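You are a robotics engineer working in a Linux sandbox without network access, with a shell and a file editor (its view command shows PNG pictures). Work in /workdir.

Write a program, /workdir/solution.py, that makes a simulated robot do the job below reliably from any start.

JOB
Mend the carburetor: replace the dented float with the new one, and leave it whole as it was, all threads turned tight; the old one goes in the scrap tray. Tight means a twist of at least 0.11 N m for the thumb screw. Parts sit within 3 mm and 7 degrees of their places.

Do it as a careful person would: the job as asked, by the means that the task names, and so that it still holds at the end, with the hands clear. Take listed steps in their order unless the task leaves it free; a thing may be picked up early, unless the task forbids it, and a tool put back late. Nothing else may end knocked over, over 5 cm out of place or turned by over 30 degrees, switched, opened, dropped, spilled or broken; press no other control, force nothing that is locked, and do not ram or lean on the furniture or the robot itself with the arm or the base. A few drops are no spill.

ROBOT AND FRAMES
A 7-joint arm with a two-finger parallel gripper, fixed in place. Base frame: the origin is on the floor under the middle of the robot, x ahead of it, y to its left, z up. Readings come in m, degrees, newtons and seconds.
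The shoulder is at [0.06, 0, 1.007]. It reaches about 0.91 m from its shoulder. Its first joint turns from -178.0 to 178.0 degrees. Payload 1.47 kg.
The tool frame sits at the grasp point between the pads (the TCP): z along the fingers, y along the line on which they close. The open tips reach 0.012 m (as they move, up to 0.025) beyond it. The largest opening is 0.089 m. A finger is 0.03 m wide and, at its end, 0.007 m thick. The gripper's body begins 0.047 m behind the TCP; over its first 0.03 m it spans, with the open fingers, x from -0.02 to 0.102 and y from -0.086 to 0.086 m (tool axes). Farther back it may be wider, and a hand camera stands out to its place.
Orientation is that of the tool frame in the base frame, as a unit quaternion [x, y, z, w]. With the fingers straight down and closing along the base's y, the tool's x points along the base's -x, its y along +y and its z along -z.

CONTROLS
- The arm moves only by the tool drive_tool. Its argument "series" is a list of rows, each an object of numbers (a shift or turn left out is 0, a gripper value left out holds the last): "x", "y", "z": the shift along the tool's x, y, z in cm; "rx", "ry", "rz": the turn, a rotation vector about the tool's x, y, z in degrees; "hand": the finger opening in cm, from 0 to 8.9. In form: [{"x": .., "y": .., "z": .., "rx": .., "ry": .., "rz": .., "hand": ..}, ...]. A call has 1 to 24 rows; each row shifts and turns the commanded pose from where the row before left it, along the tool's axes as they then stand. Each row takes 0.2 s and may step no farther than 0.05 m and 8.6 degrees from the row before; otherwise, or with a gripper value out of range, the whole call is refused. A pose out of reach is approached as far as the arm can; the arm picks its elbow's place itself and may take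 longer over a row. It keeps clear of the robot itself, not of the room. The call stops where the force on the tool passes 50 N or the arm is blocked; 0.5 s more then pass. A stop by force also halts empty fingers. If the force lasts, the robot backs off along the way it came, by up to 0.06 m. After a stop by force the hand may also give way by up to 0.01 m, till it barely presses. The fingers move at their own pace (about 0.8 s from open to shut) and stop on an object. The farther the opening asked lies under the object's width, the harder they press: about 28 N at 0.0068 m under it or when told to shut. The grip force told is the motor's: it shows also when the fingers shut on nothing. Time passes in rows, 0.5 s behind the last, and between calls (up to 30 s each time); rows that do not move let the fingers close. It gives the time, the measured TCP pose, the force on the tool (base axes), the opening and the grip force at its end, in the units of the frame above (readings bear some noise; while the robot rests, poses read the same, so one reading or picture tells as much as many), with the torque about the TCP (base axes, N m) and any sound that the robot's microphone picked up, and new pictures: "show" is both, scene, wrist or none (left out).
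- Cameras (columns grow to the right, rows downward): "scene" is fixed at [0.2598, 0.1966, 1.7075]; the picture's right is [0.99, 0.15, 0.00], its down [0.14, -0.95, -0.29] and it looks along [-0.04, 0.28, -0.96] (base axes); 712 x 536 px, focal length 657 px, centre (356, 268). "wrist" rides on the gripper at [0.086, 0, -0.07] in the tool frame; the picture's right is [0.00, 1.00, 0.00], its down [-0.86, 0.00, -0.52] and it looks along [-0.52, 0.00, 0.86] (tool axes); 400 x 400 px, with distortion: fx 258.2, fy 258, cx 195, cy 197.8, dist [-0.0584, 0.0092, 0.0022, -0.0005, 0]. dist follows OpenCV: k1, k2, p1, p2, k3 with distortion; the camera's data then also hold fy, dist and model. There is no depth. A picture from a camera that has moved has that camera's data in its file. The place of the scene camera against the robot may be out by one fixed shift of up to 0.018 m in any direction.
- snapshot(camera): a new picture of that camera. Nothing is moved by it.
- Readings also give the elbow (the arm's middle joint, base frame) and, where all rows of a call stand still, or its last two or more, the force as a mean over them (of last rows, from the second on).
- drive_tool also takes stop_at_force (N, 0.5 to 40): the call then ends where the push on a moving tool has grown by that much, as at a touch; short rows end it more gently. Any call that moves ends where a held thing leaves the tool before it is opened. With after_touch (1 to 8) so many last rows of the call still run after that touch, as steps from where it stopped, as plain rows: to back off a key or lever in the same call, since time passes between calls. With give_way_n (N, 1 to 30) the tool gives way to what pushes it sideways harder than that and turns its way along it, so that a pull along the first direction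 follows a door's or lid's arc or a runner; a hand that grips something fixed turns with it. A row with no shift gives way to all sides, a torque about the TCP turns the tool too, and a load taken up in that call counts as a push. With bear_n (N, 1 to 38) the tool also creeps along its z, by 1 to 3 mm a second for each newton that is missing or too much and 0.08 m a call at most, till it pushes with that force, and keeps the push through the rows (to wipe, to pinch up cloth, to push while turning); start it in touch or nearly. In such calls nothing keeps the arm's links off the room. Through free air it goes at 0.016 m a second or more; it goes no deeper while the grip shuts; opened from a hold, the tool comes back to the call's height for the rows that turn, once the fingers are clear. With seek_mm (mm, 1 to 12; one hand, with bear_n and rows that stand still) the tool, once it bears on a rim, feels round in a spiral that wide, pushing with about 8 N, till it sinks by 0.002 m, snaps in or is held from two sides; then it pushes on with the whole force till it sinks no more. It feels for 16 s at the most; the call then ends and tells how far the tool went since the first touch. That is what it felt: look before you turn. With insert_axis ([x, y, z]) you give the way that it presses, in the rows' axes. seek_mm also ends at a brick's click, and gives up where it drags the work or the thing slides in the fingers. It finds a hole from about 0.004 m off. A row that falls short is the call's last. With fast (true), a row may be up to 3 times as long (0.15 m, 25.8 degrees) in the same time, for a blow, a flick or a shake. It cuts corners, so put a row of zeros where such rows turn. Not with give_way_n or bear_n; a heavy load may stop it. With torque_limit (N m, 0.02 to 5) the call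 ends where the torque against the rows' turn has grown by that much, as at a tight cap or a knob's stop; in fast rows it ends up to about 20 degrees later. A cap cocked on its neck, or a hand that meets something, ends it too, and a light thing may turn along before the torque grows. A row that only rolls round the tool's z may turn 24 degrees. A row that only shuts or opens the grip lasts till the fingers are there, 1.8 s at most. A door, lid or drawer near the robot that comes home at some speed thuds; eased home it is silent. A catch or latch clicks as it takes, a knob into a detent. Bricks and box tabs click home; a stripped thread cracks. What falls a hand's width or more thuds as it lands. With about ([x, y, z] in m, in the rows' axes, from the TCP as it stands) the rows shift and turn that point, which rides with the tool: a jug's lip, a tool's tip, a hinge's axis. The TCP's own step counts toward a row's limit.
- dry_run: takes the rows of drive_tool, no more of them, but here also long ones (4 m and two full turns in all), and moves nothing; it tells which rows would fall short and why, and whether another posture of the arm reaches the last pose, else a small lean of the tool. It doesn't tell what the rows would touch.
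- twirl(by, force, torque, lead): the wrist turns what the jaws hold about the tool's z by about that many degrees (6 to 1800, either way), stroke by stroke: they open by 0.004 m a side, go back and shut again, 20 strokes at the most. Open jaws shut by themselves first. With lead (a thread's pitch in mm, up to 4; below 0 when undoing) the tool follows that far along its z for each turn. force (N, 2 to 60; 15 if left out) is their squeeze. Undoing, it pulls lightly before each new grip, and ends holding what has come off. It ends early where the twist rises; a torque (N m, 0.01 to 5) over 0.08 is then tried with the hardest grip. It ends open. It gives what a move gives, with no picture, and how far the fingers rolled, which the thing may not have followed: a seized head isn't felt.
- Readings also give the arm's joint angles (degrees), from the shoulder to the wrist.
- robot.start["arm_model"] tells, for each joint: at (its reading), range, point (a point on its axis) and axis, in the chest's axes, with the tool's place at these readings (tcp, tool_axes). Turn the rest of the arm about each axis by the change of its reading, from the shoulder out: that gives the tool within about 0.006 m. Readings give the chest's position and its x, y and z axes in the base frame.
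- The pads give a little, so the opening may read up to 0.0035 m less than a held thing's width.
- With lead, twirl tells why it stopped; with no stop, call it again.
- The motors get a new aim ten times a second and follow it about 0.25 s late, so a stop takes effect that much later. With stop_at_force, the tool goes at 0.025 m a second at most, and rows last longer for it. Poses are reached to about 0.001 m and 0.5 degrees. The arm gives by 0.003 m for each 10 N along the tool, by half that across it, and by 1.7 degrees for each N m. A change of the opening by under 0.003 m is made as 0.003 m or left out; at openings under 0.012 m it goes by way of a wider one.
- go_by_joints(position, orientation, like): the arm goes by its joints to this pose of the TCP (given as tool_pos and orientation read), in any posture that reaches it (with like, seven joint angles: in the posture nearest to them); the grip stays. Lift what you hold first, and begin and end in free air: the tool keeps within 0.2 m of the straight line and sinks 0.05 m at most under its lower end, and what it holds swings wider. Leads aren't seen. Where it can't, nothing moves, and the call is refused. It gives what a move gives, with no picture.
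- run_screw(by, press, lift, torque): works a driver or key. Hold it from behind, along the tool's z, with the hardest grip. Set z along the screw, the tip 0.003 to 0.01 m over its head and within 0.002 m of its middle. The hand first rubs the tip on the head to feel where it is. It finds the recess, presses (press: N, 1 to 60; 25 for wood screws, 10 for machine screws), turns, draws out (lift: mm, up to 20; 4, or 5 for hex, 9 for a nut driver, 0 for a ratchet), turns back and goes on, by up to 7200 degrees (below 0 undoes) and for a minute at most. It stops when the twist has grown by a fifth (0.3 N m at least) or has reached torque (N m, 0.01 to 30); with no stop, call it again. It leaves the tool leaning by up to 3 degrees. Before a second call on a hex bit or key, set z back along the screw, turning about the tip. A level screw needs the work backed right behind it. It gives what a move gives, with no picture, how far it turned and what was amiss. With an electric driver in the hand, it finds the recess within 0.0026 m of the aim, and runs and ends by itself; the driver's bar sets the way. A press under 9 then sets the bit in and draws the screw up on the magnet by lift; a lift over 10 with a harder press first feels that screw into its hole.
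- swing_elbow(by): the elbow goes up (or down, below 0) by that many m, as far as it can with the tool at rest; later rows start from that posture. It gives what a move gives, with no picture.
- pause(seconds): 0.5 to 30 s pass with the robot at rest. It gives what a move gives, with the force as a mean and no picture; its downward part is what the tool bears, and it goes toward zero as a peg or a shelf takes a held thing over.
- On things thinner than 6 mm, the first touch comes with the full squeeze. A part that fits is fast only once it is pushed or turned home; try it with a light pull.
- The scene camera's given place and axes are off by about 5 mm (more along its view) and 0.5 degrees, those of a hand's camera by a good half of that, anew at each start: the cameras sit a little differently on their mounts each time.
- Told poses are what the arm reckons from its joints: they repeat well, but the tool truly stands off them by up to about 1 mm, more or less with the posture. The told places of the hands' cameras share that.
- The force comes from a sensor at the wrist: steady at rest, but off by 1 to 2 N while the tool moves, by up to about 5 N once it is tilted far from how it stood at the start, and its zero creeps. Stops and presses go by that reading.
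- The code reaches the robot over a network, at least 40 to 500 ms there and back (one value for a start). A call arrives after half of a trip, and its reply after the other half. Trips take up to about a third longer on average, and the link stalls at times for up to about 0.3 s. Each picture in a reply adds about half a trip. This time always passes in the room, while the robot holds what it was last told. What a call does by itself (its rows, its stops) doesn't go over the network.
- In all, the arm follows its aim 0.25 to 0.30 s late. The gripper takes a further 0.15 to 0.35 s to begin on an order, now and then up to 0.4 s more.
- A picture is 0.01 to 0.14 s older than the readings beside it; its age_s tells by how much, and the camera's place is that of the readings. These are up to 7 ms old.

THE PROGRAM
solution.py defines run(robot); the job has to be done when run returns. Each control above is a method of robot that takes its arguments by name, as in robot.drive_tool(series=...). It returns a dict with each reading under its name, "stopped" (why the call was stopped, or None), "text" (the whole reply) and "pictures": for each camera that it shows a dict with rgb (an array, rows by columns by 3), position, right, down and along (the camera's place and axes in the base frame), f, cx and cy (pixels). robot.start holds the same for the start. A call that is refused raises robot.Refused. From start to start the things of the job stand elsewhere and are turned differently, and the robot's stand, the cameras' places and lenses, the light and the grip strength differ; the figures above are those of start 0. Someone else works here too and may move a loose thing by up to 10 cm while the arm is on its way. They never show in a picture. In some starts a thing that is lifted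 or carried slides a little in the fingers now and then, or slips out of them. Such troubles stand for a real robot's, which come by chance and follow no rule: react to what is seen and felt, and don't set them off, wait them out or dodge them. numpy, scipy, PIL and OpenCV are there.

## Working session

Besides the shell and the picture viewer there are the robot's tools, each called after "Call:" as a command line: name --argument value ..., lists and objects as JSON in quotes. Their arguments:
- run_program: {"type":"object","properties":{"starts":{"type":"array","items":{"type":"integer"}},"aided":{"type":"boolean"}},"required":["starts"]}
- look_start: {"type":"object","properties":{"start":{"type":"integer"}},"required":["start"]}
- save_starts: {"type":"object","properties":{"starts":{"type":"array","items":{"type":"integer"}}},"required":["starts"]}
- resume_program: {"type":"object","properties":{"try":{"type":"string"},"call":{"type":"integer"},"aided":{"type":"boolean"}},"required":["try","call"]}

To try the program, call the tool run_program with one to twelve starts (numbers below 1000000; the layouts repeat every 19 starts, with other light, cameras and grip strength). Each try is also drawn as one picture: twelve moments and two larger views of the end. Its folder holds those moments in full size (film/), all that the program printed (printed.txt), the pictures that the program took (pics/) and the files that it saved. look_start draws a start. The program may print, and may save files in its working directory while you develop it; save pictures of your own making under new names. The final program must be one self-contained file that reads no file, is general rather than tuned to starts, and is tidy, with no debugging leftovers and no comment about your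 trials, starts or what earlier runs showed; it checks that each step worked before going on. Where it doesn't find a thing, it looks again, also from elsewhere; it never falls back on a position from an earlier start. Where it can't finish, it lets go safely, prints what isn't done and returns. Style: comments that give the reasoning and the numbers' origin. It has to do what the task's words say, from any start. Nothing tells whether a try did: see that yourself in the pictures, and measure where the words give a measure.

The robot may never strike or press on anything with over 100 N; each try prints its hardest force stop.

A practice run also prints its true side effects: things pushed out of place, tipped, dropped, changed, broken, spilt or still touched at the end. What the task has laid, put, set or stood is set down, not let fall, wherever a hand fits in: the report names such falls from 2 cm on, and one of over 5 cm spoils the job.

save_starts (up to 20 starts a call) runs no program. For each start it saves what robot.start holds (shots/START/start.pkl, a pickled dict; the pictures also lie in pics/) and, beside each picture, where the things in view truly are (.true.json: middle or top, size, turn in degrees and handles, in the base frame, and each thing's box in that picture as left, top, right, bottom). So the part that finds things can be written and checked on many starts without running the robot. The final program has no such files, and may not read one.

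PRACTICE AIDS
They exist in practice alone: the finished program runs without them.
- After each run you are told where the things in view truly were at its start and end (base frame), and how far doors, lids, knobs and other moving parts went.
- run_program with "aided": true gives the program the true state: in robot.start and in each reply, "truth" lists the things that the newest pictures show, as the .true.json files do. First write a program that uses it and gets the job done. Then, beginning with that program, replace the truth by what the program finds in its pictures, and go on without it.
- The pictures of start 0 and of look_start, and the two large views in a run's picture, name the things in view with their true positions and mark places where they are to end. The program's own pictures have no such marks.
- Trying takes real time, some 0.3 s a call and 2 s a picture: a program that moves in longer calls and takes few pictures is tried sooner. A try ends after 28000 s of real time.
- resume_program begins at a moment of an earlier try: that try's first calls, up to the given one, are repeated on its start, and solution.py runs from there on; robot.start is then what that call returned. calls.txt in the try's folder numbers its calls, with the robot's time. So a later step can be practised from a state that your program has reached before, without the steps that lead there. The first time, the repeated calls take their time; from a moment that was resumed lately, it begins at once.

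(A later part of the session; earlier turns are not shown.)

```bash
cd /workdir && cat src/00_head.py src/10_geometry.py src/20_parts.py
```

```text
"""Replaces the dented float of a carburetor with a new one.

The hand camera is calibrated on the carburetor itself, and every part is placed by fitting its shape to the edges in
pictures. One routine, Handler.bring, moves each part: it finds it, picks a grip for which the hand has room at both
ends, sets it down by touch, and looks whether it is in place. After any mishap (a part moved, slid or dropped) it
starts over from wherever the part then is.
"""
import itertools
from collections import namedtuple
from contextlib import suppress
from dataclasses import dataclass
from functools import cached_property, lru_cache

import cv2
import numpy as np
from scipy.fft import fft2, ifft2
from scipy.ndimage import gaussian_filter
from scipy.optimize import least_squares
from scipy.sparse.csgraph import dijkstra
from scipy.spatial import ConvexHull
from scipy.spatial.transform import Rotation

MM = 0.001
UP = np.array([0.0, 0.0, 1.0])


class Trouble(Exception):
    """A step did not work; the caller looks again and tries anew."""


class Missed(Trouble):
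    """The part was not got hold of."""


class Cramped(Trouble):
    """In its present grip the part cannot be put where it should go."""


class Stuck(Trouble):
    """The part does not go down into its place."""


class OutOfReach(Trouble):
    """The arm cannot take the hand where it should go."""


class Lost(Trouble):
    """A thing was not found anywhere."""


# --------------------------------------------------------------------------
# Poses (4 x 4 matrices, metres and degrees)
# --------------------------------------------------------------------------

def pose(x=0.0, y=0.0, z=0.0, yaw=0.0, pitch=0.0, roll=0.0):
    return frame(Rotation.from_euler("ZYX", [yaw, pitch, roll], degrees=True).as_matrix(), [x, y, z])


def frame(axes, origin):
    T = np.eye(4)
    T[:3, :3], T[:3, 3] = axes, origin
    return T


def inverse(T):
    return frame(T[:3, :3].T, -T[:3, :3].T @ T[:3, 3])


def place(T, points):
    return np.asarray(points, float) @ T[:3, :3].T + T[:3, 3]


def shifted(T, by):
    return frame(T[:3, :3], T[:3, 3] + by)


def at_height(T, z):
    return shifted(T, (z - T[2, 3]) * UP)


def at_height_all(points, z):
    return points * (1, 1, 0) + z * UP


def turn_matrix(rotation_vector):
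    return Rotation.from_rotvec(rotation_vector).as_matrix()


def turn_vector(axes):
    return Rotation.from_matrix(axes).as_rotvec()


def unit(vector):
    return vector / np.linalg.norm(vector)


def rounded(matrix):
    """A key under which nearly equal matrices meet."""
    return tuple(np.round(100 * matrix).astype(int).flat)


def wrap(angle):
    return (angle + 180.0) % 360.0 - 180.0


def bearing(v):
    return np.degrees(np.arctan2(v[1], v[0]))


def turn_about(axis, start, end):
    """The angle from one direction to another, both square to the axis."""
    return np.degrees(np.arctan2(np.cross(start, end) @ axis, start @ end))


def corner(a, b, opposite):
    """A triangle's angle between the sides a and b."""
    return np.degrees(np.arccos((a * a + b * b - opposite * opposite) / (2 * a * b)))


def lean(T):
    """Angle between a part's z and the vertical."""
    return np.degrees(np.arccos(np.clip(T[2, 2], -1.0, 1.0)))


def apart(A, B):
    """Distance and angle between two poses."""
    return np.linalg.norm(A[:3, 3] - B[:3, 3]), np.degrees(np.linalg.norm(turn_vector(A[:3, :3].T @ B[:3, :3])))


def between(A, B, share):
    return frame(A[:3, :3] @ turn_matrix(share * turn_vector(A[:3, :3].T @ B[:3, :3])),
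                 A[:3, 3] + share * (B[:3, 3] - A[:3, 3]))


def turned_up(direction):
    """The smallest turn that makes a direction point up."""
    axis = np.cross(direction, UP)
    angle = np.arctan2(np.linalg.norm(axis), np.dot(direction, UP))
    axis = axis / np.linalg.norm(axis) if np.linalg.norm(axis) > 1e-9 else np.array([1.0, 0.0, 0.0])
    return frame(turn_matrix(axis * angle), np.zeros(3))


def hand_down(position, side, tilt=0.0):
    """Fingers down, the camera towards the bearing `side`. A tilt of 31 degrees makes it look straight down."""
    return pose(*position, yaw=side, roll=180.0) @ pose(pitch=tilt)


# --------------------------------------------------------------------------
# Shapes. Sizes are in mm, measured on the parts in rectified pictures and by touch.
# --------------------------------------------------------------------------

def outline(half_x, half_y, radius, z, x=0.0, y=0.0, steps=6):
    """Corners of a rounded rectangle (or a circle), anticlockwise."""
    corners = []
    for k, (sx, sy) in enumerate([(1, 1), (-1, 1), (-1, -1), (1, -1)]):
        a = np.radians(90 * k + np.linspace(1, 89, steps))
        corners.append(np.c_[x + sx * (half_x - radius) + radius * np.cos(a),
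                             y + sy * (half_y - radius) + radius * np.sin(a), np.full(steps, z)])
    return np.vstack(corners) * MM


def circle(radius, z, x=0.0, y=0.0):
    return outline(radius, radius, radius, z, x, y)


def prism(half_x, half_y, radius, z0, z1, x=0.0, y=0.0, bevel=0.0):
    """An upright prism with rounded corners; `bevel` rounds its upper and lower edges."""
    rings = []
    for a in np.radians([0, 30, 60, 90] if bevel else [0]):
        inset, drop = bevel * (1 - np.cos(a)), bevel * (1 - np.sin(a))
        rings += [outline(half_x - inset, half_y - inset, radius - inset, z, x, y) for z in (z0 + drop, z1 - drop)]
    return np.vstack(rings)


def cylinder(radius, z0, z1, x=0.0, y=0.0):
    return prism(radius, radius, radius, z0, z1, x, y)


def box(x0, x1, y0, y1, z0, z1):
    return np.array(list(itertools.product((x0, x1), (y0, y1), (z0, z1)))) * MM


class Solid:
    """A convex body. `cue` names the colour measure that is high inside its silhouette; without one it only hides."""

    def __init__(self, points, cue=None):
        self.points, self.cue = points, cue
        self.faces = np.unique(ConvexHull(points).equations.round(6), axis=0)

    def hides(self, eye, points, slack):
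        """Which sight lines from the eye to the points run through the body, grown by `slack`."""
        normals, offsets = self.faces[:, :3], self.faces[:, 3] - slack
        start, rate = normals @ eye + offsets, (points - eye) @ normals.T
        share = -start / np.where(np.abs(rate) < 1e-9, 1e-9, rate)
        enter = np.where(rate < 0, share, 0.0).max(axis=1)
        leave = np.where(rate >= 0, share, 1.0).min(axis=1)
        return enter < np.minimum(leave, 1.0)

    def distance(self, points):
        """Distance to the farthest face plane: negative inside, never more than the true distance outside."""
        return (points @ self.faces[:, :3].T + self.faces[:, 3]).max(axis=1)


@dataclass(eq=False)
class Shape:
    name: str
    solids: list
    rims: list = ()         # level closed curves, each with the cue that is high inside it
    cue: str = None         # the colour by which it is searched for
    ups: list = (UP,)       # its own directions that can point up when it lies still, the handiest first
    pinches: list = ()      # places between two parallel faces: middle (mm), closing line, width (mm), dislike
    turns: int = 1          # it looks the same this many times in a turn about its z
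    under: list = ()        # the same as `rims`, but seen from below
    drab: bool = False      # its colour is too near the bench's or the floor's to search by

    @cached_property
    def points(self):
        return np.vstack([solid.points for solid in self.solids])

    @cached_property
    def inner(self):
        """Points well inside its two main bodies, where its colour is sampled."""
        return np.vstack([share * solid.points + (1 - share) * solid.points.mean(axis=0)
                          for solid in self.solids[:2] for share in (0.4, 0.8)])

    @property
    def searched_ups(self):
        """The ways up in which it is searched for. If its colour guides the search, two are like enough to the rest."""
        return self.ups if self.drab else self.ups[:2]

    def bottom(self, T):
        return place(T, self.points)[:, 2].min()

    def stood(self, T, level):
        """The pose T, raised or lowered until the shape touches that level."""
        return shifted(T, (level - self.bottom(T)) * UP)

    def settled(self, T):
        """How it would lie when let go in the pose T: the index in `ups`, the pose, and how far it has to tip."""
        tips = [(lean(S @ inverse(turned_up(up))), k, S) for k, up in enumerate(self.ups) for S in self.alike(T)]
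        tip, k, S = min(tips, key=lambda option: option[0])
        return k, frame(turned_up(S[:3, :3] @ self.ups[k])[:3, :3] @ S[:3, :3], T[:3, 3]), tip

    def alike(self, T):
        return [T @ pose(yaw=360.0 * k / self.turns) for k in range(self.turns)]


X, Y, Z = np.eye(3)

# The carburetor's frame: origin in the middle of the body's top face, x along the two screws, y towards the barrels.
BENCH_Z = -115 * MM
SCREW_HOLES = [(50, -40), (-50, -40)]
DOWELS = [(50, 10), (-50, 48)]
BOWL_RIM = np.array([(40, 0, 0), (-40, 0, 0), (-40, -16, 0), (-47.5, -16, 0), (-47.5, -32, 0), (-40, -32, 0),
                     (-40, -51.7, 0), (40, -51.7, 0), (40, -32, 0), (47.5, -32, 0), (47.5, -16, 0), (40, -16, 0)]) * MM

BODY = Shape("carburetor body",
             [Solid(prism(59.2, 59.2, 9, -12, -0.2), "any")] + [Solid(cylinder(3, 0, 6, *d)) for d in DOWELS],
             [(BOWL_RIM, "dark")] + [(circle(18, 0, x, 31), "dark") for x in (-20, 20)]
             + [(circle(2.8, 0, *h), "dark") for h in SCREW_HOLES], cue="olive")

# The air horn is the bowl's lid: a plate with a throat, by which it is carried, and a dome with a vent. After a fall it
# can lie on throat and vent, or stand on an edge of the plate, leaning on its throat or on something else.
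HORN = Shape("air horn",
             [Solid(prism(60, 60, 8, 0, 6.3, bevel=2), "any"), Solid(prism(42, 24, 9.6, 6, 36.7, 0, 31), "any"),
              Solid(prism(19, 14, 5, 6, 21, 0, -24)), Solid(cylinder(3, 21, 27, 0, -24))],
             [(outline(38, 20, 7, 36.7, 0, 31), "any")] + [(circle(3.5, 6, *h), "dark") for h in SCREW_HOLES + DOWELS],
             cue="olive or black", pinches=[((0, 31, 24.5), Y, 48, 0)], drab=True,
             under=[(outline(37.5, 19.5, 19.4, 0, 0, 31), "any"), (outline(14.5, 10.5, 10.4, 0, 0, -24), "any")],
             ups=[pose(pitch=pitch, roll=roll)[2, :3]
                  for pitch, roll in [(0, 0), (0, 165), (0, -99), (90, 0), (-90, 0), (119, 0), (-119, 0)]])

# A screw's origin is the middle of its knurled head, so that it is the same in a grip whichever way it points.
SCREW = Shape("thumb screw",
              [Solid(cylinder(9.8, -6, 6), "red"), Solid(cylinder(6.5, -12, -6), "red"),
               Solid(cylinder(2.4, -26, -12), "red")],
              cue="red", ups=(X, -Z), turns=24,
              pinches=[((0, 0, 0), Y, 20, 0), ((0, 0, -3), Y, 20, 15), ((0, 0, -10), Z, 32.5, 40)])
# Heights of the head's middle: tight and standing on its thread's start (over the body), parked (over the bench).
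SCREW_TIGHT_Z, SCREW_START_Z, SCREW_PARKED_Z = 18 * MM, 24.5 * MM, 30 * MM
SCREW_PITCH = 1 * MM
# Half as much again as the 0.11 N m that the job asks for, as a margin for the torque sensor's noise.
TIGHT = 0.17

# The baffle is a bar with a knob; its origin is the middle of the knob.
BAFFLE = Shape("baffle",
               [Solid(box(-46.4, 46.4, -7, 7, -12, -8), "any"), Solid(box(-10.9, 10.9, -7, 7, -8, 8), "any")],
               [(outline(46.4, 7, 0.2, -8), "pale"), (outline(10.9, 7, 0.2, 8), "pale")],
               cue="pale", ups=(Z, Y, -Z), turns=2,
               pinches=[((0, 0, 2), X, 22, 0), ((0, 0, -2), Y, 14, 0), ((0, 0, -2), Z, 20, 20),
                        ((34, 0, -10), Z, 4, 60)])
BAFFLE_HOME = pose(0, -24 * MM, 6.6 * MM)


def float_shape(name, cue, edges):
    """A float's origin is the middle of its body; its hinge pin lies towards +y, above the middle."""
    return Shape(name, [Solid(prism(20.8, 13.8, 5, -10.3, 10.3, bevel=3.6), edges),
                        Solid(box(-7, 7, 14, 24.3, 2, 3.4), edges),
                        Solid(cylinder(1.3, -18.3, 18.3, 2.7, 25.6)[:, ::-1], "pale")],
                 cue=cue, ups=(Z, Y, -Z, X, -X),
                 pinches=[((0, 3, 0), X, 42, 0), ((0, 0, 0), Z, 20.5, 0), ((0, 6.5, 0), Y, 40.7, 60)])


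NEW_FLOAT = float_shape("new float", "brass", "brass")
OLD_FLOAT = float_shape("dented float", "brown", "any")
FLOAT_HOME = pose(0, -33.6 * MM, -19.2 * MM)

# The block for the screws and the tray have their origins on the bench.
BLOCK_HOLES = [(22, 0), (-22, 0)]
BLOCK = Shape("screw block", [Solid(prism(40, 20, 4, 0, 17.8))],
              [(outline(40, 20, 4, 18), "light")] + [(circle(3.2, 18, *h), "dark") for h in BLOCK_HOLES],
              cue="pine", turns=2, drab=True)
TRAY_FLOOR = 4 * MM
TRAY = Shape("scrap tray", [Solid(prism(64.5, 49.5, 9, 0, 26.5), "any")], cue="yellow", turns=2)


def fingertip_reach(opening):
    """How far the tips stand beyond the TCP: the fingers swing on an arc (touched on a bench)."""
    return np.interp(opening, np.array([0, 15, 28, 40, 55, 70, 89]) * MM,
                     np.array([24.3, 25.2, 25.0, 24.2, 22.2, 18.6, 12.3]) * MM)


def hand_boxes(opening):
    """The hand in the tool frame, from pictures and by touch: its fingers, their links, and what lies behind them."""
    tip, gap = fingertip_reach(opening) / MM, opening / MM / 2
    finger = [box(-15, 15, gap, gap + 7, tip - 8, tip), box(-15, 15, gap, gap + 14, tip - 36, tip - 8)]
    links = [box(-17, 17, gap, gap + 30, tip - 50, tip - 36), box(-19, 19, gap, gap + 42, -95, tip - 50)]
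    # Palm, knuckles, camera, a lug opposite the camera, and the round wrist, which widens farther back.
    body = [box(-22, 22, -55, 55, -140, -47), box(-8, 8, -57 - 0.66 * gap, 57 + 0.66 * gap, -95, tip - 62),
            box(42, 104, -24, 24, -125, -47), box(-54, -22, -26, 26, -140, -83)]
    body += [box(-x, x, -y, y, back, front) * (wider, wider, 1) for x, y in ((43, 15), (36, 27), (27, 36), (15, 43))
             for back, front, wider in ((-140, -80, 1.0), (-260, -140, 1.25))]
    return [b * (1, s, 1) for b in finger for s in (1, -1)], [b * (1, s, 1) for b in links for s in (1, -1)], body
```

```bash
cd /workdir && cat src/30_vision.py
```

```text
# --------------------------------------------------------------------------
# Pictures
# --------------------------------------------------------------------------

def tint(r, g, b):
    """How far a colour's hue lies from the bench's; its grain stays under 0.1."""
    return np.hypot(2 * np.log((r + 0.1) / (g + 0.1)), np.log((g + 0.1) / (b + 0.1)))


def brownness(r, g, b):
    """Dark and a little redder than the bench, but neither as red as a screw nor as yellow as the bowl's shadows."""
    red, yellow = np.log((r + 0.03) / (g + 0.03)), np.log((g + 0.03) / (b + 0.03))
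    return np.prod(np.clip([1.6 * (1 - g), 0.6 + 8 * red, 3 - 8 * red, 2.2 - 3.2 * yellow], 0, 1), axis=0)


# Colour measures on channels divided by the bench's colour, which cancels lamp and colour cast. Each is scaled
# so that it steps by about 1 from the bench to the material that it stands for.
CUES = {
    "red": lambda r, g, b: 2.3 * (r - g) / (r + g + 0.3),
    "yellow": lambda r, g, b: 2.5 * (g - b) / (g + b + 0.3),
    # Polished brass is yellow, but white where it mirrors the lamp.
    "brass": lambda r, g, b: np.clip(2.6 * np.maximum(g - b, -0.1) / (g + b + 0.3) + 2 * np.maximum(g - 1.7, 0), 0, 1),
    "brown": brownness,
    "pale": lambda r, g, b: np.clip(6.0 * (b - r) / (b + r + 0.5), -0.2, 1.2),
    "olive": lambda r, g, b: 18.0 * (g - r) / (r + g + 0.3),
    # The air horn has a black gasket on its underside.
    "olive or black": lambda r, g, b: np.maximum(CUES["olive"](r, g, b), 2.0 - 4.0 * r),
    "dark": lambda r, g, b: -2.0 * np.sqrt(g),
    "light": lambda r, g, b: 3.0 * g,
    # The block is of a lighter wood than the bench; the lightness of other colours must not count.
    "pine": lambda r, g, b: 3.0 * np.minimum(g, 1 + 1 / (1 + (7 * tint(r, g, b)) ** 4) * (g - 1)),
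}


def camera_pose(picture):
    u, _, vt = np.linalg.svd(np.column_stack([picture["right"], picture["down"], picture["along"]]))
    return frame(u @ vt, picture["position"])


def bench_colour(pictures):
    """The bench is the commonest warm colour: brighter than the shadows, with red > green > blue."""
    rgb = np.vstack([cv2.blur(p["rgb"], (5, 5))[::4, ::4].reshape(-1, 3) for p in pictures]).astype(float) + 1
    chroma = np.log(rgb[:, :2] / rgb[:, 1:])
    warm = (chroma[:, 0] > 0.12) & (chroma[:, 0] < 0.5) & (chroma[:, 1] > 0.2) & (chroma[:, 1] < 0.8)
    warm &= rgb[:, 1] > 30
    return np.median(rgb[warm] if warm.sum() > 100 else rgb, axis=0)


class View:
    """A picture with its camera's pose and, for the hand's camera, the tool's pose and the fingers that hide things."""

    def __init__(self, picture, wood, camera, tool=None, opening=0.0):
        self.rgb, self.wood, self.camera, self.tool, self.opening = picture["rgb"], wood, camera, tool, opening
        self.focal = np.array([picture["f"], picture.get("fy", picture["f"])])
        self.centre = np.array([picture["cx"], picture["cy"]])
        self.distortion = np.array(picture.get("dist", np.zeros(5)), float)
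        self.eye = camera[:3, 3]
        self.cues = {}

    @cached_property
    def channels(self):
        return cv2.GaussianBlur(self.rgb.astype(np.float32), (0, 0), 0.7) / self.wood.astype(np.float32)

    @cached_property
    def fingers(self):
        if self.tool is None:
            return []
        fingers, links, _ = hand_boxes(self.opening)
        return [Solid(place(self.tool, corners)) for corners in fingers + links]

    def cue(self, name):
        if name not in self.cues:
            r, g, b = cv2.split(self.channels)
            self.cues[name] = (np.dstack([2.5 * np.sqrt(g), 0.7 * CUES["olive"](r, g, b), CUES["yellow"](r, g, b)])
                               if name == "any" else CUES[name](r, g, b))
        return self.cues[name]

    def project(self, points):
        local = (points - self.eye) @ self.camera[:3, :3]
        depth = np.maximum(local[..., 2], 0.005)
        x, y = np.clip(local[..., 0] / depth, -1.5, 1.5), np.clip(local[..., 1] / depth, -1.5, 1.5)
        k1, k2, p1, p2, k3 = self.distortion
        r2 = x * x + y * y
        gain = 1 + r2 * (k1 + r2 * (k2 + r2 * k3))
        return np.stack([x * gain + 2 * p1 * x * y + p2 * (r2 + 2 * x * x),
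                         y * gain + p1 * (r2 + 2 * y * y) + 2 * p2 * x * y], -1) * self.focal + self.centre

    def local_rays(self, pixels):
        matrix = np.array([[self.focal[0], 0, self.centre[0]], [0, self.focal[1], self.centre[1]], [0, 0, 1]])
        flat = cv2.undistortPoints(np.asarray(pixels, float).reshape(-1, 1, 2), matrix, self.distortion)
        return np.c_[flat.reshape(-1, 2), np.ones(len(flat))]

    def on_level(self, pixels, z):
        rays = self.local_rays(pixels) @ self.camera[:3, :3].T
        return self.eye + rays * ((z - self.eye[2]) / np.minimum(rays[:, 2], -1e-3))[:, None]

    def shows(self, points, blockers=()):
        """Which points lie in the picture, clear of its border, of the fingers and of other things."""
        height, width = self.rgb.shape[:2]
        uv = self.project(points)
        # The palm covers the lowest twentieth of the hand camera's picture.
        low = height - 4 if self.tool is None else 0.93 * height
        good = (uv[:, 0] > 3) & (uv[:, 0] < width - 4) & (uv[:, 1] > 3) & (uv[:, 1] < low)
        for solid in itertools.chain(self.fingers, blockers):
            good &= ~solid.hides(self.eye, points, 1.0 * MM)
        return good

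    def read(self, image, uv):
        uv = uv.astype(np.float32)
        return cv2.remap(image, uv[..., 0], uv[..., 1], cv2.INTER_LINEAR, borderMode=cv2.BORDER_REPLICATE)

    @cached_property
    def red_patches(self):
        """The patch that each pixel belongs to (0 for none), and each patch's pixel count and middle."""
        mask = cv2.morphologyEx((cv2.GaussianBlur(self.cue("red"), (0, 0), 1.0) > 0.5).astype(np.uint8),
                                cv2.MORPH_OPEN, np.ones((3, 3)))
        _, labels, stats, middles = cv2.connectedComponentsWithStats(mask)
        return labels, stats[:, cv2.CC_STAT_AREA], middles

    def silhouette(self, bodies):
        """The pixels that convex bodies cover, and one more all round."""
        mask = np.zeros(self.rgb.shape[:2], np.uint8)
        for points in bodies:
            cv2.fillConvexPoly(mask, cv2.convexHull(np.round(self.project(points)).astype(np.int32)), 1)
        return cv2.dilate(mask, np.ones((3, 3))) > 0

    def colours(self, shape, T, blockers=()):
        """How much of a shape's colour shows at the visible ones of some points well inside it."""
        inner = place(T, shape.inner)
        amounts = self.read(self.cue(shape.cue), self.project(inner)[None])[0]
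        return np.clip(amounts, 0, 1)[self.shows(inner, blockers)]

    def pixel_size(self, point):
        return max((point - self.eye) @ self.camera[:3, 2], 0.01) / self.focal[0]


# --------------------------------------------------------------------------
# Fitting a shape to the edges in pictures
# --------------------------------------------------------------------------

# `support` is the share of the shape's visible edges that the pictures confirm, `seen` the share that is visible,
# `colour` how much of the shape's colour shows inside them, `spill` how much of a screw's red lies outside them.
Fit = namedtuple("Fit", "pose support seen colour spill", defaults=[0.0] * 4)
NO_FIT = Fit(None)

# How far a fit may move a pose: along three axes (m), then about them (rad).
LYING = np.array([0.02, 0.02, 1e-5, 1e-4, 1e-4, 0.5])
LEVEL = np.array([0.02, 0.02, 0.01, 1e-4, 1e-4, 0.5])
LOOSE = np.array([0.02, 0.02, 0.01, 0.3, 0.3, 0.5])
# Between flat pads a part slides down (z) and turns about the closing line (y). One picture can hardly tell a
# level shift (x) from a slide, so that is held to what was measured before the fingers closed.
PINCHED = np.array([0.0003, 0.0005, 0.005, 0.003, 0.1, 0.003])


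def along_curve(points, pixels):
    """Points every 3 pixels along a closed curve, with the unit normals on its right side in the picture."""
    step = np.roll(pixels, -1, axis=0) - pixels
    length = np.linalg.norm(step, axis=1) + 1e-9
    end = np.cumsum(length)
    count = int(np.clip(end[-1] / 3, 12, 160))
    at = (np.arange(count) + 0.5) * end[-1] / count
    k = np.searchsorted(end, at)
    share = 1 - (end[k] - at) / length[k]
    samples = points[k] + share[:, None] * (np.roll(points, -1, axis=0)[k] - points[k])
    area = np.sum(pixels[:, 0] * step[:, 1] - pixels[:, 1] * step[:, 0])
    return samples, np.sign(area) * np.c_[step[k, 1], -step[k, 0]] / length[k, None]


def visible_edges(shape, T, view, blockers):
    """For each cue, the visible edge points and their outward normals; also the count before the fingers hid any."""
    curves, eye = [], place(inverse(T), view.eye)
    for solid in shape.solids:
        if solid.cue:
            points = place(T, solid.points)
            pixels = view.project(points)
            hull = cv2.convexHull(pixels.astype(np.float32), returnPoints=False).ravel()
            if len(hull) > 2:
                curves.append((*along_curve(points[hull], pixels[hull]), solid.cue, solid))
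    for rims, facing in ((shape.rims, 1), (shape.under, -1)):
        curves += [(*along_curve(place(T, rim), view.project(place(T, rim))), cue, None)
                   for rim, cue in rims if facing * (eye[2] - rim[0, 2]) > 0]
    edges, total = [], 0
    for points, normals, cue, owner in curves:
        local, keep = place(inverse(T), points), np.ones(len(points), bool)
        for solid in shape.solids:
            if owner is None:
                keep &= ~solid.hides(eye, local, -0.5 * MM)
            elif solid is not owner:
                # Against a body of the same colour a silhouette shows no edge, so the sight line is prolonged.
                behind = solid.cue == cue or solid.cue is None
                keep &= ~solid.hides(eye, eye + 2 * (local - eye) if behind else local, 0.3 * MM)
        total += keep.sum()
        keep &= view.shows(points, blockers)
        if keep.any():
            edges.append((points[keep], normals[keep], cue))
    return edges, total


def find_edges(view, cue, pixels, normals, reach):
    """Offset along each normal to the best edge nearby, and whether it is strong enough to count."""
    steps = np.arange(-reach - 1, reach + 1.01, 0.5)
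    profile = view.read(view.cue(cue), pixels[:, None] + steps[None, :, None] * normals[:, None])
    fall = profile[:, :-4] - profile[:, 4:]
    fall = np.linalg.norm(fall, axis=2) if cue == "any" else fall
    steps = steps[2:-2]
    peak = (fall[:, 1:-1] >= fall[:, :-2]) & (fall[:, 1:-1] >= fall[:, 2:])
    # Past a clear step more contrast says little, so nearness decides among strong edges.
    merit = peak * np.sqrt(np.clip(fall[:, 1:-1], 0, 1)) * np.exp(-0.5 * (steps[1:-1] / reach) ** 2)
    k, rows = merit.argmax(axis=1) + 1, np.arange(len(pixels))
    before, top, after = fall[rows, k - 1], fall[rows, k], fall[rows, k + 1]
    fine = 0.25 * (after - before) / np.maximum(2 * top - before - after, 1e-6)
    return steps[k] + np.clip(fine, -0.25, 0.25), (top > 0.15) & peak[rows, k - 1]


def colour_seen(shape, T, views, blockers=()):
    amounts = np.concatenate([view.colours(shape, T, blockers) for view in views])
    return amounts.sum() / max(len(amounts), 1)


def red_spill(T, views, blockers):
    """Of the red patches that a screw would touch, the share that neither it nor the other screw covers.

    Its head is nearly a ball, whose edges fit whichever way it points; but then the shaft is left over."""
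    left, total = 0, 0
    for view in views:
        labels, areas, _ = view.red_patches
        covered = view.silhouette(place(T, solid.points) for solid in SCREW.solids)
        touched = np.setdiff1d(labels[covered], [0])
        covered |= view.silhouette(solid.points for solid in blockers if solid.cue == "red")
        left += areas[touched].sum() - np.isin(labels[covered], touched).sum()
        total += areas[touched].sum()
    return left / max(total, 1)


def fit(shape, T, views, freedom=LYING, axes=np.eye(3), reaches=(8, 6, 4, 3, 2.5), blockers=()):
    """Moves the pose T until the shape's edges lie on the pictures' edges, seeking ever fewer pixels away."""
    moved = np.zeros(6)
    for reach in (*reaches, None):
        rows, offsets, strong, total = [], [], [], 0
        for view in views:
            edges, count = visible_edges(shape, T, view, blockers)
            total += count
            for points, normals, cue in edges:
                pixels = view.project(points)
                offset, good = find_edges(view, cue, pixels, normals, reach or 2.5)
                slope = np.stack([((view.project(points + 1e-5 * a) - pixels) * normals).sum(axis=1) / 1e-5
                                  for a in np.eye(3)], axis=1)
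                rows.append(np.c_[slope @ axes, np.cross(points - T[:3, 3], slope) @ axes])
                offsets.append(offset)
                strong.append(good)
        if not rows:
            return Fit(T)
        rows, offsets, strong = np.vstack(rows), np.concatenate(offsets), np.concatenate(strong)
        if reach is None:
            met = strong & (np.abs(offsets) < 1.2)
            return Fit(T, met.mean(), len(met) / total, colour_seen(shape, T, views, blockers),
                       red_spill(T, views, blockers) if shape is SCREW else 0.0)
        # Robust least squares, in units of the freedom, which also pulls gently back to the first guess.
        rows, step = rows * freedom, np.zeros(6)
        for scale in reach * np.array([1.0, 0.5, 0.3, 0.2]):
            weight = strong / (1 + ((offsets - rows @ step) / scale) ** 2)
            step = np.linalg.solve((rows.T * weight) @ rows + 2 * np.eye(6), rows.T @ (weight * offsets) - 2 * moved)
        moved += step
        step *= freedom
        T = frame(turn_matrix(axes @ step[3:]) @ T[:3, :3], T[:3, 3] + axes @ step[:3])


# --------------------------------------------------------------------------
# Searching a picture for a shape
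# --------------------------------------------------------------------------

class Chart:
    """A picture redrawn as maps of level planes, as fine as the picture in its middle or as a shape's size needs."""

    CELLS = 400

    def __init__(self, view, height, size, blockers):
        self.view, middle = view, view.on_level([view.centre], height)[0]
        self.cell = max(view.pixel_size(middle), size / 80)
        steps = (np.arange(self.CELLS) - (self.CELLS - 1) / 2) * self.cell
        self.ground = middle + np.dstack([*np.meshgrid(steps, steps), np.zeros((self.CELLS,) * 2)])
        shown = view.shows(self.ground[2::4, 2::4].reshape(-1, 3), blockers).reshape(self.CELLS // 4, -1)
        self.shown = np.kron(shown, np.ones((4, 4))).astype(np.float32)

    def colour_matches(self, cue, outlines, yaws):
        """For each yaw and place, how much more of a colour is inside the outlines than around them."""
        chart = np.clip(self.view.read(self.view.cue(cue), self.view.project(self.ground)), 0, 1) * self.shown
        half = int(np.hypot(*np.vstack(outlines)[:, :2].T).max() / self.cell) + 6
        offsets = np.dstack([*np.meshgrid(*[np.arange(-half, half + 1)] * 2), np.zeros((2 * half + 1,) * 2)])
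        for yaw in yaws:
            stamp = np.zeros(offsets.shape[:2], np.float32)
            for curve in outlines:
                corners = place(pose(yaw=yaw), curve)[:, :2] / self.cell + half
                cv2.fillConvexPoly(stamp, np.round(corners).astype(np.int32), 1.0)
            around, across = cv2.dilate(stamp, np.ones((9, 9))) - stamp, place(pose(yaw=-yaw), offsets)
            # Inside against each side of the surroundings alone, so that the corner of a larger thing does not match.
            sides = [around * (sign * across[..., axis] > 0) for axis in (0, 1) for sign in (1, -1)]
            mean = [cv2.filter2D(chart, -1, (k / k.sum()).astype(np.float32)) for k in [stamp] + sides]
            yield mean[0] - 0.5 * (np.max(mean[1:], axis=0) + np.mean(mean[1:], axis=0))

    def edge_matches(self, outlines, yaws):
        """For each yaw and place, the share of the outlines along which the picture has an edge."""
        fields = []
        for curve in outlines:
            chart = self.view.read(self.view.cue("any"), self.view.project(at_height_all(self.ground, curve[0, 2])))
            slope = (cv2.Sobel(chart, -1, 1, 0) + 1j * cv2.Sobel(chart, -1, 0, 1)) / 8
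            # Squaring a slope doubles its angle, which makes a rise and a fall alike. The grain's slopes are 0.03.
            along = gaussian_filter((slope ** 2).sum(axis=2), 0.8)
            fields.append(self.shown * along / (np.abs(along) + 0.03 ** 2))
        spectra = fft2(np.array(fields, np.complex64))
        for yaw in yaws:
            stamps = np.zeros_like(spectra)
            for stamp, curve in zip(stamps, outlines):
                corners = place(pose(yaw=yaw), curve) / self.cell
                points, normals = along_curve(corners, corners[:, :2])
                np.add.at(stamp, tuple(np.round(points[:, 1::-1]).astype(int).T), (normals @ (1, 1j)) ** 2)
            yield ifft2((spectra * fft2(stamps).conj()).sum(axis=0)).real / np.abs(stamps).sum()


def candidates(shape, view, level, up, count, blockers):
    """Rough poses of a shape lying on a level with its direction `up` upwards, where the picture matches it best."""
    rest = shape.stood(turned_up(up), level)
    outlines = []
    for points in (place(rest, solid.points) for solid in shape.solids[:2]):
        # From above, a body's outline is at the top of its widest part.
        hull = points[ConvexHull(points[:, :2]).vertices]
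        widest = np.linalg.norm(points[:, None, :2] - hull[:, :2], axis=2).min(axis=1) < 0.1 * MM
        outlines.append(at_height_all(hull, points[widest, 2].max()))
    height, size = outlines[0][0, 2], np.ptp(shape.points, axis=0).max()
    if view.eye[2] < height + 0.03:
        return []
    chart = Chart(view, height, size, blockers)
    turns = shape.turns if abs(up[2]) > 0.9 else 1
    # From one yaw to the next the outline's ends move by three cells.
    yaws = np.arange(0, 360 / turns, min(np.degrees(6 * chart.cell / size), 15))
    matches = np.array(list(chart.edge_matches(outlines, yaws)))
    if not shape.drab:
        matches = 0.5 * (matches + np.array(list(chart.colour_matches(shape.cue, outlines, yaws))))
    best, found = matches.max(axis=0), []
    for _ in range(count):
        row, column = np.unravel_index(best.argmax(), best.shape)
        if best[row, column] < 0.2:
            break
        cv2.circle(best, (int(column), int(row)), int(size / 2 / chart.cell) + 6, 0.0, -1)
        # The outline hardly tells how a small thing is turned, so other turns are offered too.
        yaw = yaws[matches[:, row, column].argmax()]
        found += [pose(*chart.ground[row, column, :2], yaw=yaw + more) @ rest
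                  for more in range(0, 360 // turns, 45 if size < 0.05 else 180 if turns == 2 else 90)]
    return found


# --------------------------------------------------------------------------
# Calibrating the hand camera
# --------------------------------------------------------------------------

def calibrate(views):
    """The correction to the hand camera's told pose that makes matching spots in the views meet in space."""
    sift = cv2.SIFT_create(contrastThreshold=0.01)
    spots = []
    for view in views:
        grey = cv2.cvtColor(view.rgb, cv2.COLOR_RGB2GRAY)
        # The fingers travel with the camera; they fill the picture's lower corners.
        mask = np.full(grey.shape, 255, np.uint8)
        height, width = grey.shape
        mask[int(0.55 * height):, :int(0.3 * width)] = mask[int(0.55 * height):, int(0.7 * width):] = 0
        keys, words = sift.detectAndCompute(grey, mask)
        if len(keys) > 10:
            # SIFT doubles the picture first and so tells places a quarter pixel too far right and down.
            spots.append((view, view.local_rays(np.array([k.pt for k in keys]) - 0.25), words))
    pairs = [(a.camera, b.camera, rays_a[best.queryIdx], rays_b[best.trainIdx])
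             for (a, rays_a, words_a), (b, rays_b, words_b) in itertools.combinations(spots, 2)
             if np.linalg.norm(a.eye - b.eye) > 0.02
             for best, second in cv2.BFMatcher().knnMatch(words_a, words_b, k=2)
             if best.distance < 0.75 * second.distance]
    if len(pairs) < 100:
        raise Trouble("the pictures are too plain to calibrate the hand camera")

    def meet(correction, cameras_a, cameras_b, rays_a, rays_b):
        """Miss between the two sight lines in pixels, the shorter and longer one's length, their angle's cosine."""
        lines = []
        for cameras, rays in ((cameras_a, rays_a), (cameras_b, rays_b)):
            way = np.einsum("nij,nj->ni", cameras[:, :3, :3], rays @ turn_matrix(correction[3:]).T)
            lines += [cameras[:, :3, 3] + cameras[:, :3, :3] @ correction[:3],
                      way / np.linalg.norm(way, axis=1)[:, None]]
        p, a, q, b = lines
        cos, on_a, on_b = (a * b).sum(axis=1), ((q - p) * a).sum(axis=1), ((q - p) * b).sum(axis=1)
        sin2 = np.maximum(1 - cos ** 2, 1e-9)
        s, t = (on_a - cos * on_b) / sin2, (cos * on_a - on_b) / sin2
        miss = ((q - p) * np.cross(a, b)).sum(axis=1) / np.sqrt(sin2) / np.hypot(s, t) * views[0].focal[0]
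        return miss, np.minimum(s, t), np.maximum(s, t), cos

    columns = [np.array(c) for c in zip(*pairs)]
    correction = np.zeros(6)
    miss, near, far, cos = meet(correction, *columns)
    # A camera that is off by under 1 cm misses by under 15 pixels; near-parallel lines tell nothing.
    columns = [c[(np.abs(miss) < 15) & (near > 0.05) & (far < 0.6) & (cos < 0.995)] for c in columns]
    for scale in (2.0, 0.7, 0.4):
        correction = least_squares(lambda c: meet(c, *columns)[0], correction, loss="cauchy", f_scale=scale,
                                   x_scale=0.001).x
    return frame(turn_matrix(correction[3:]), correction[:3])
```

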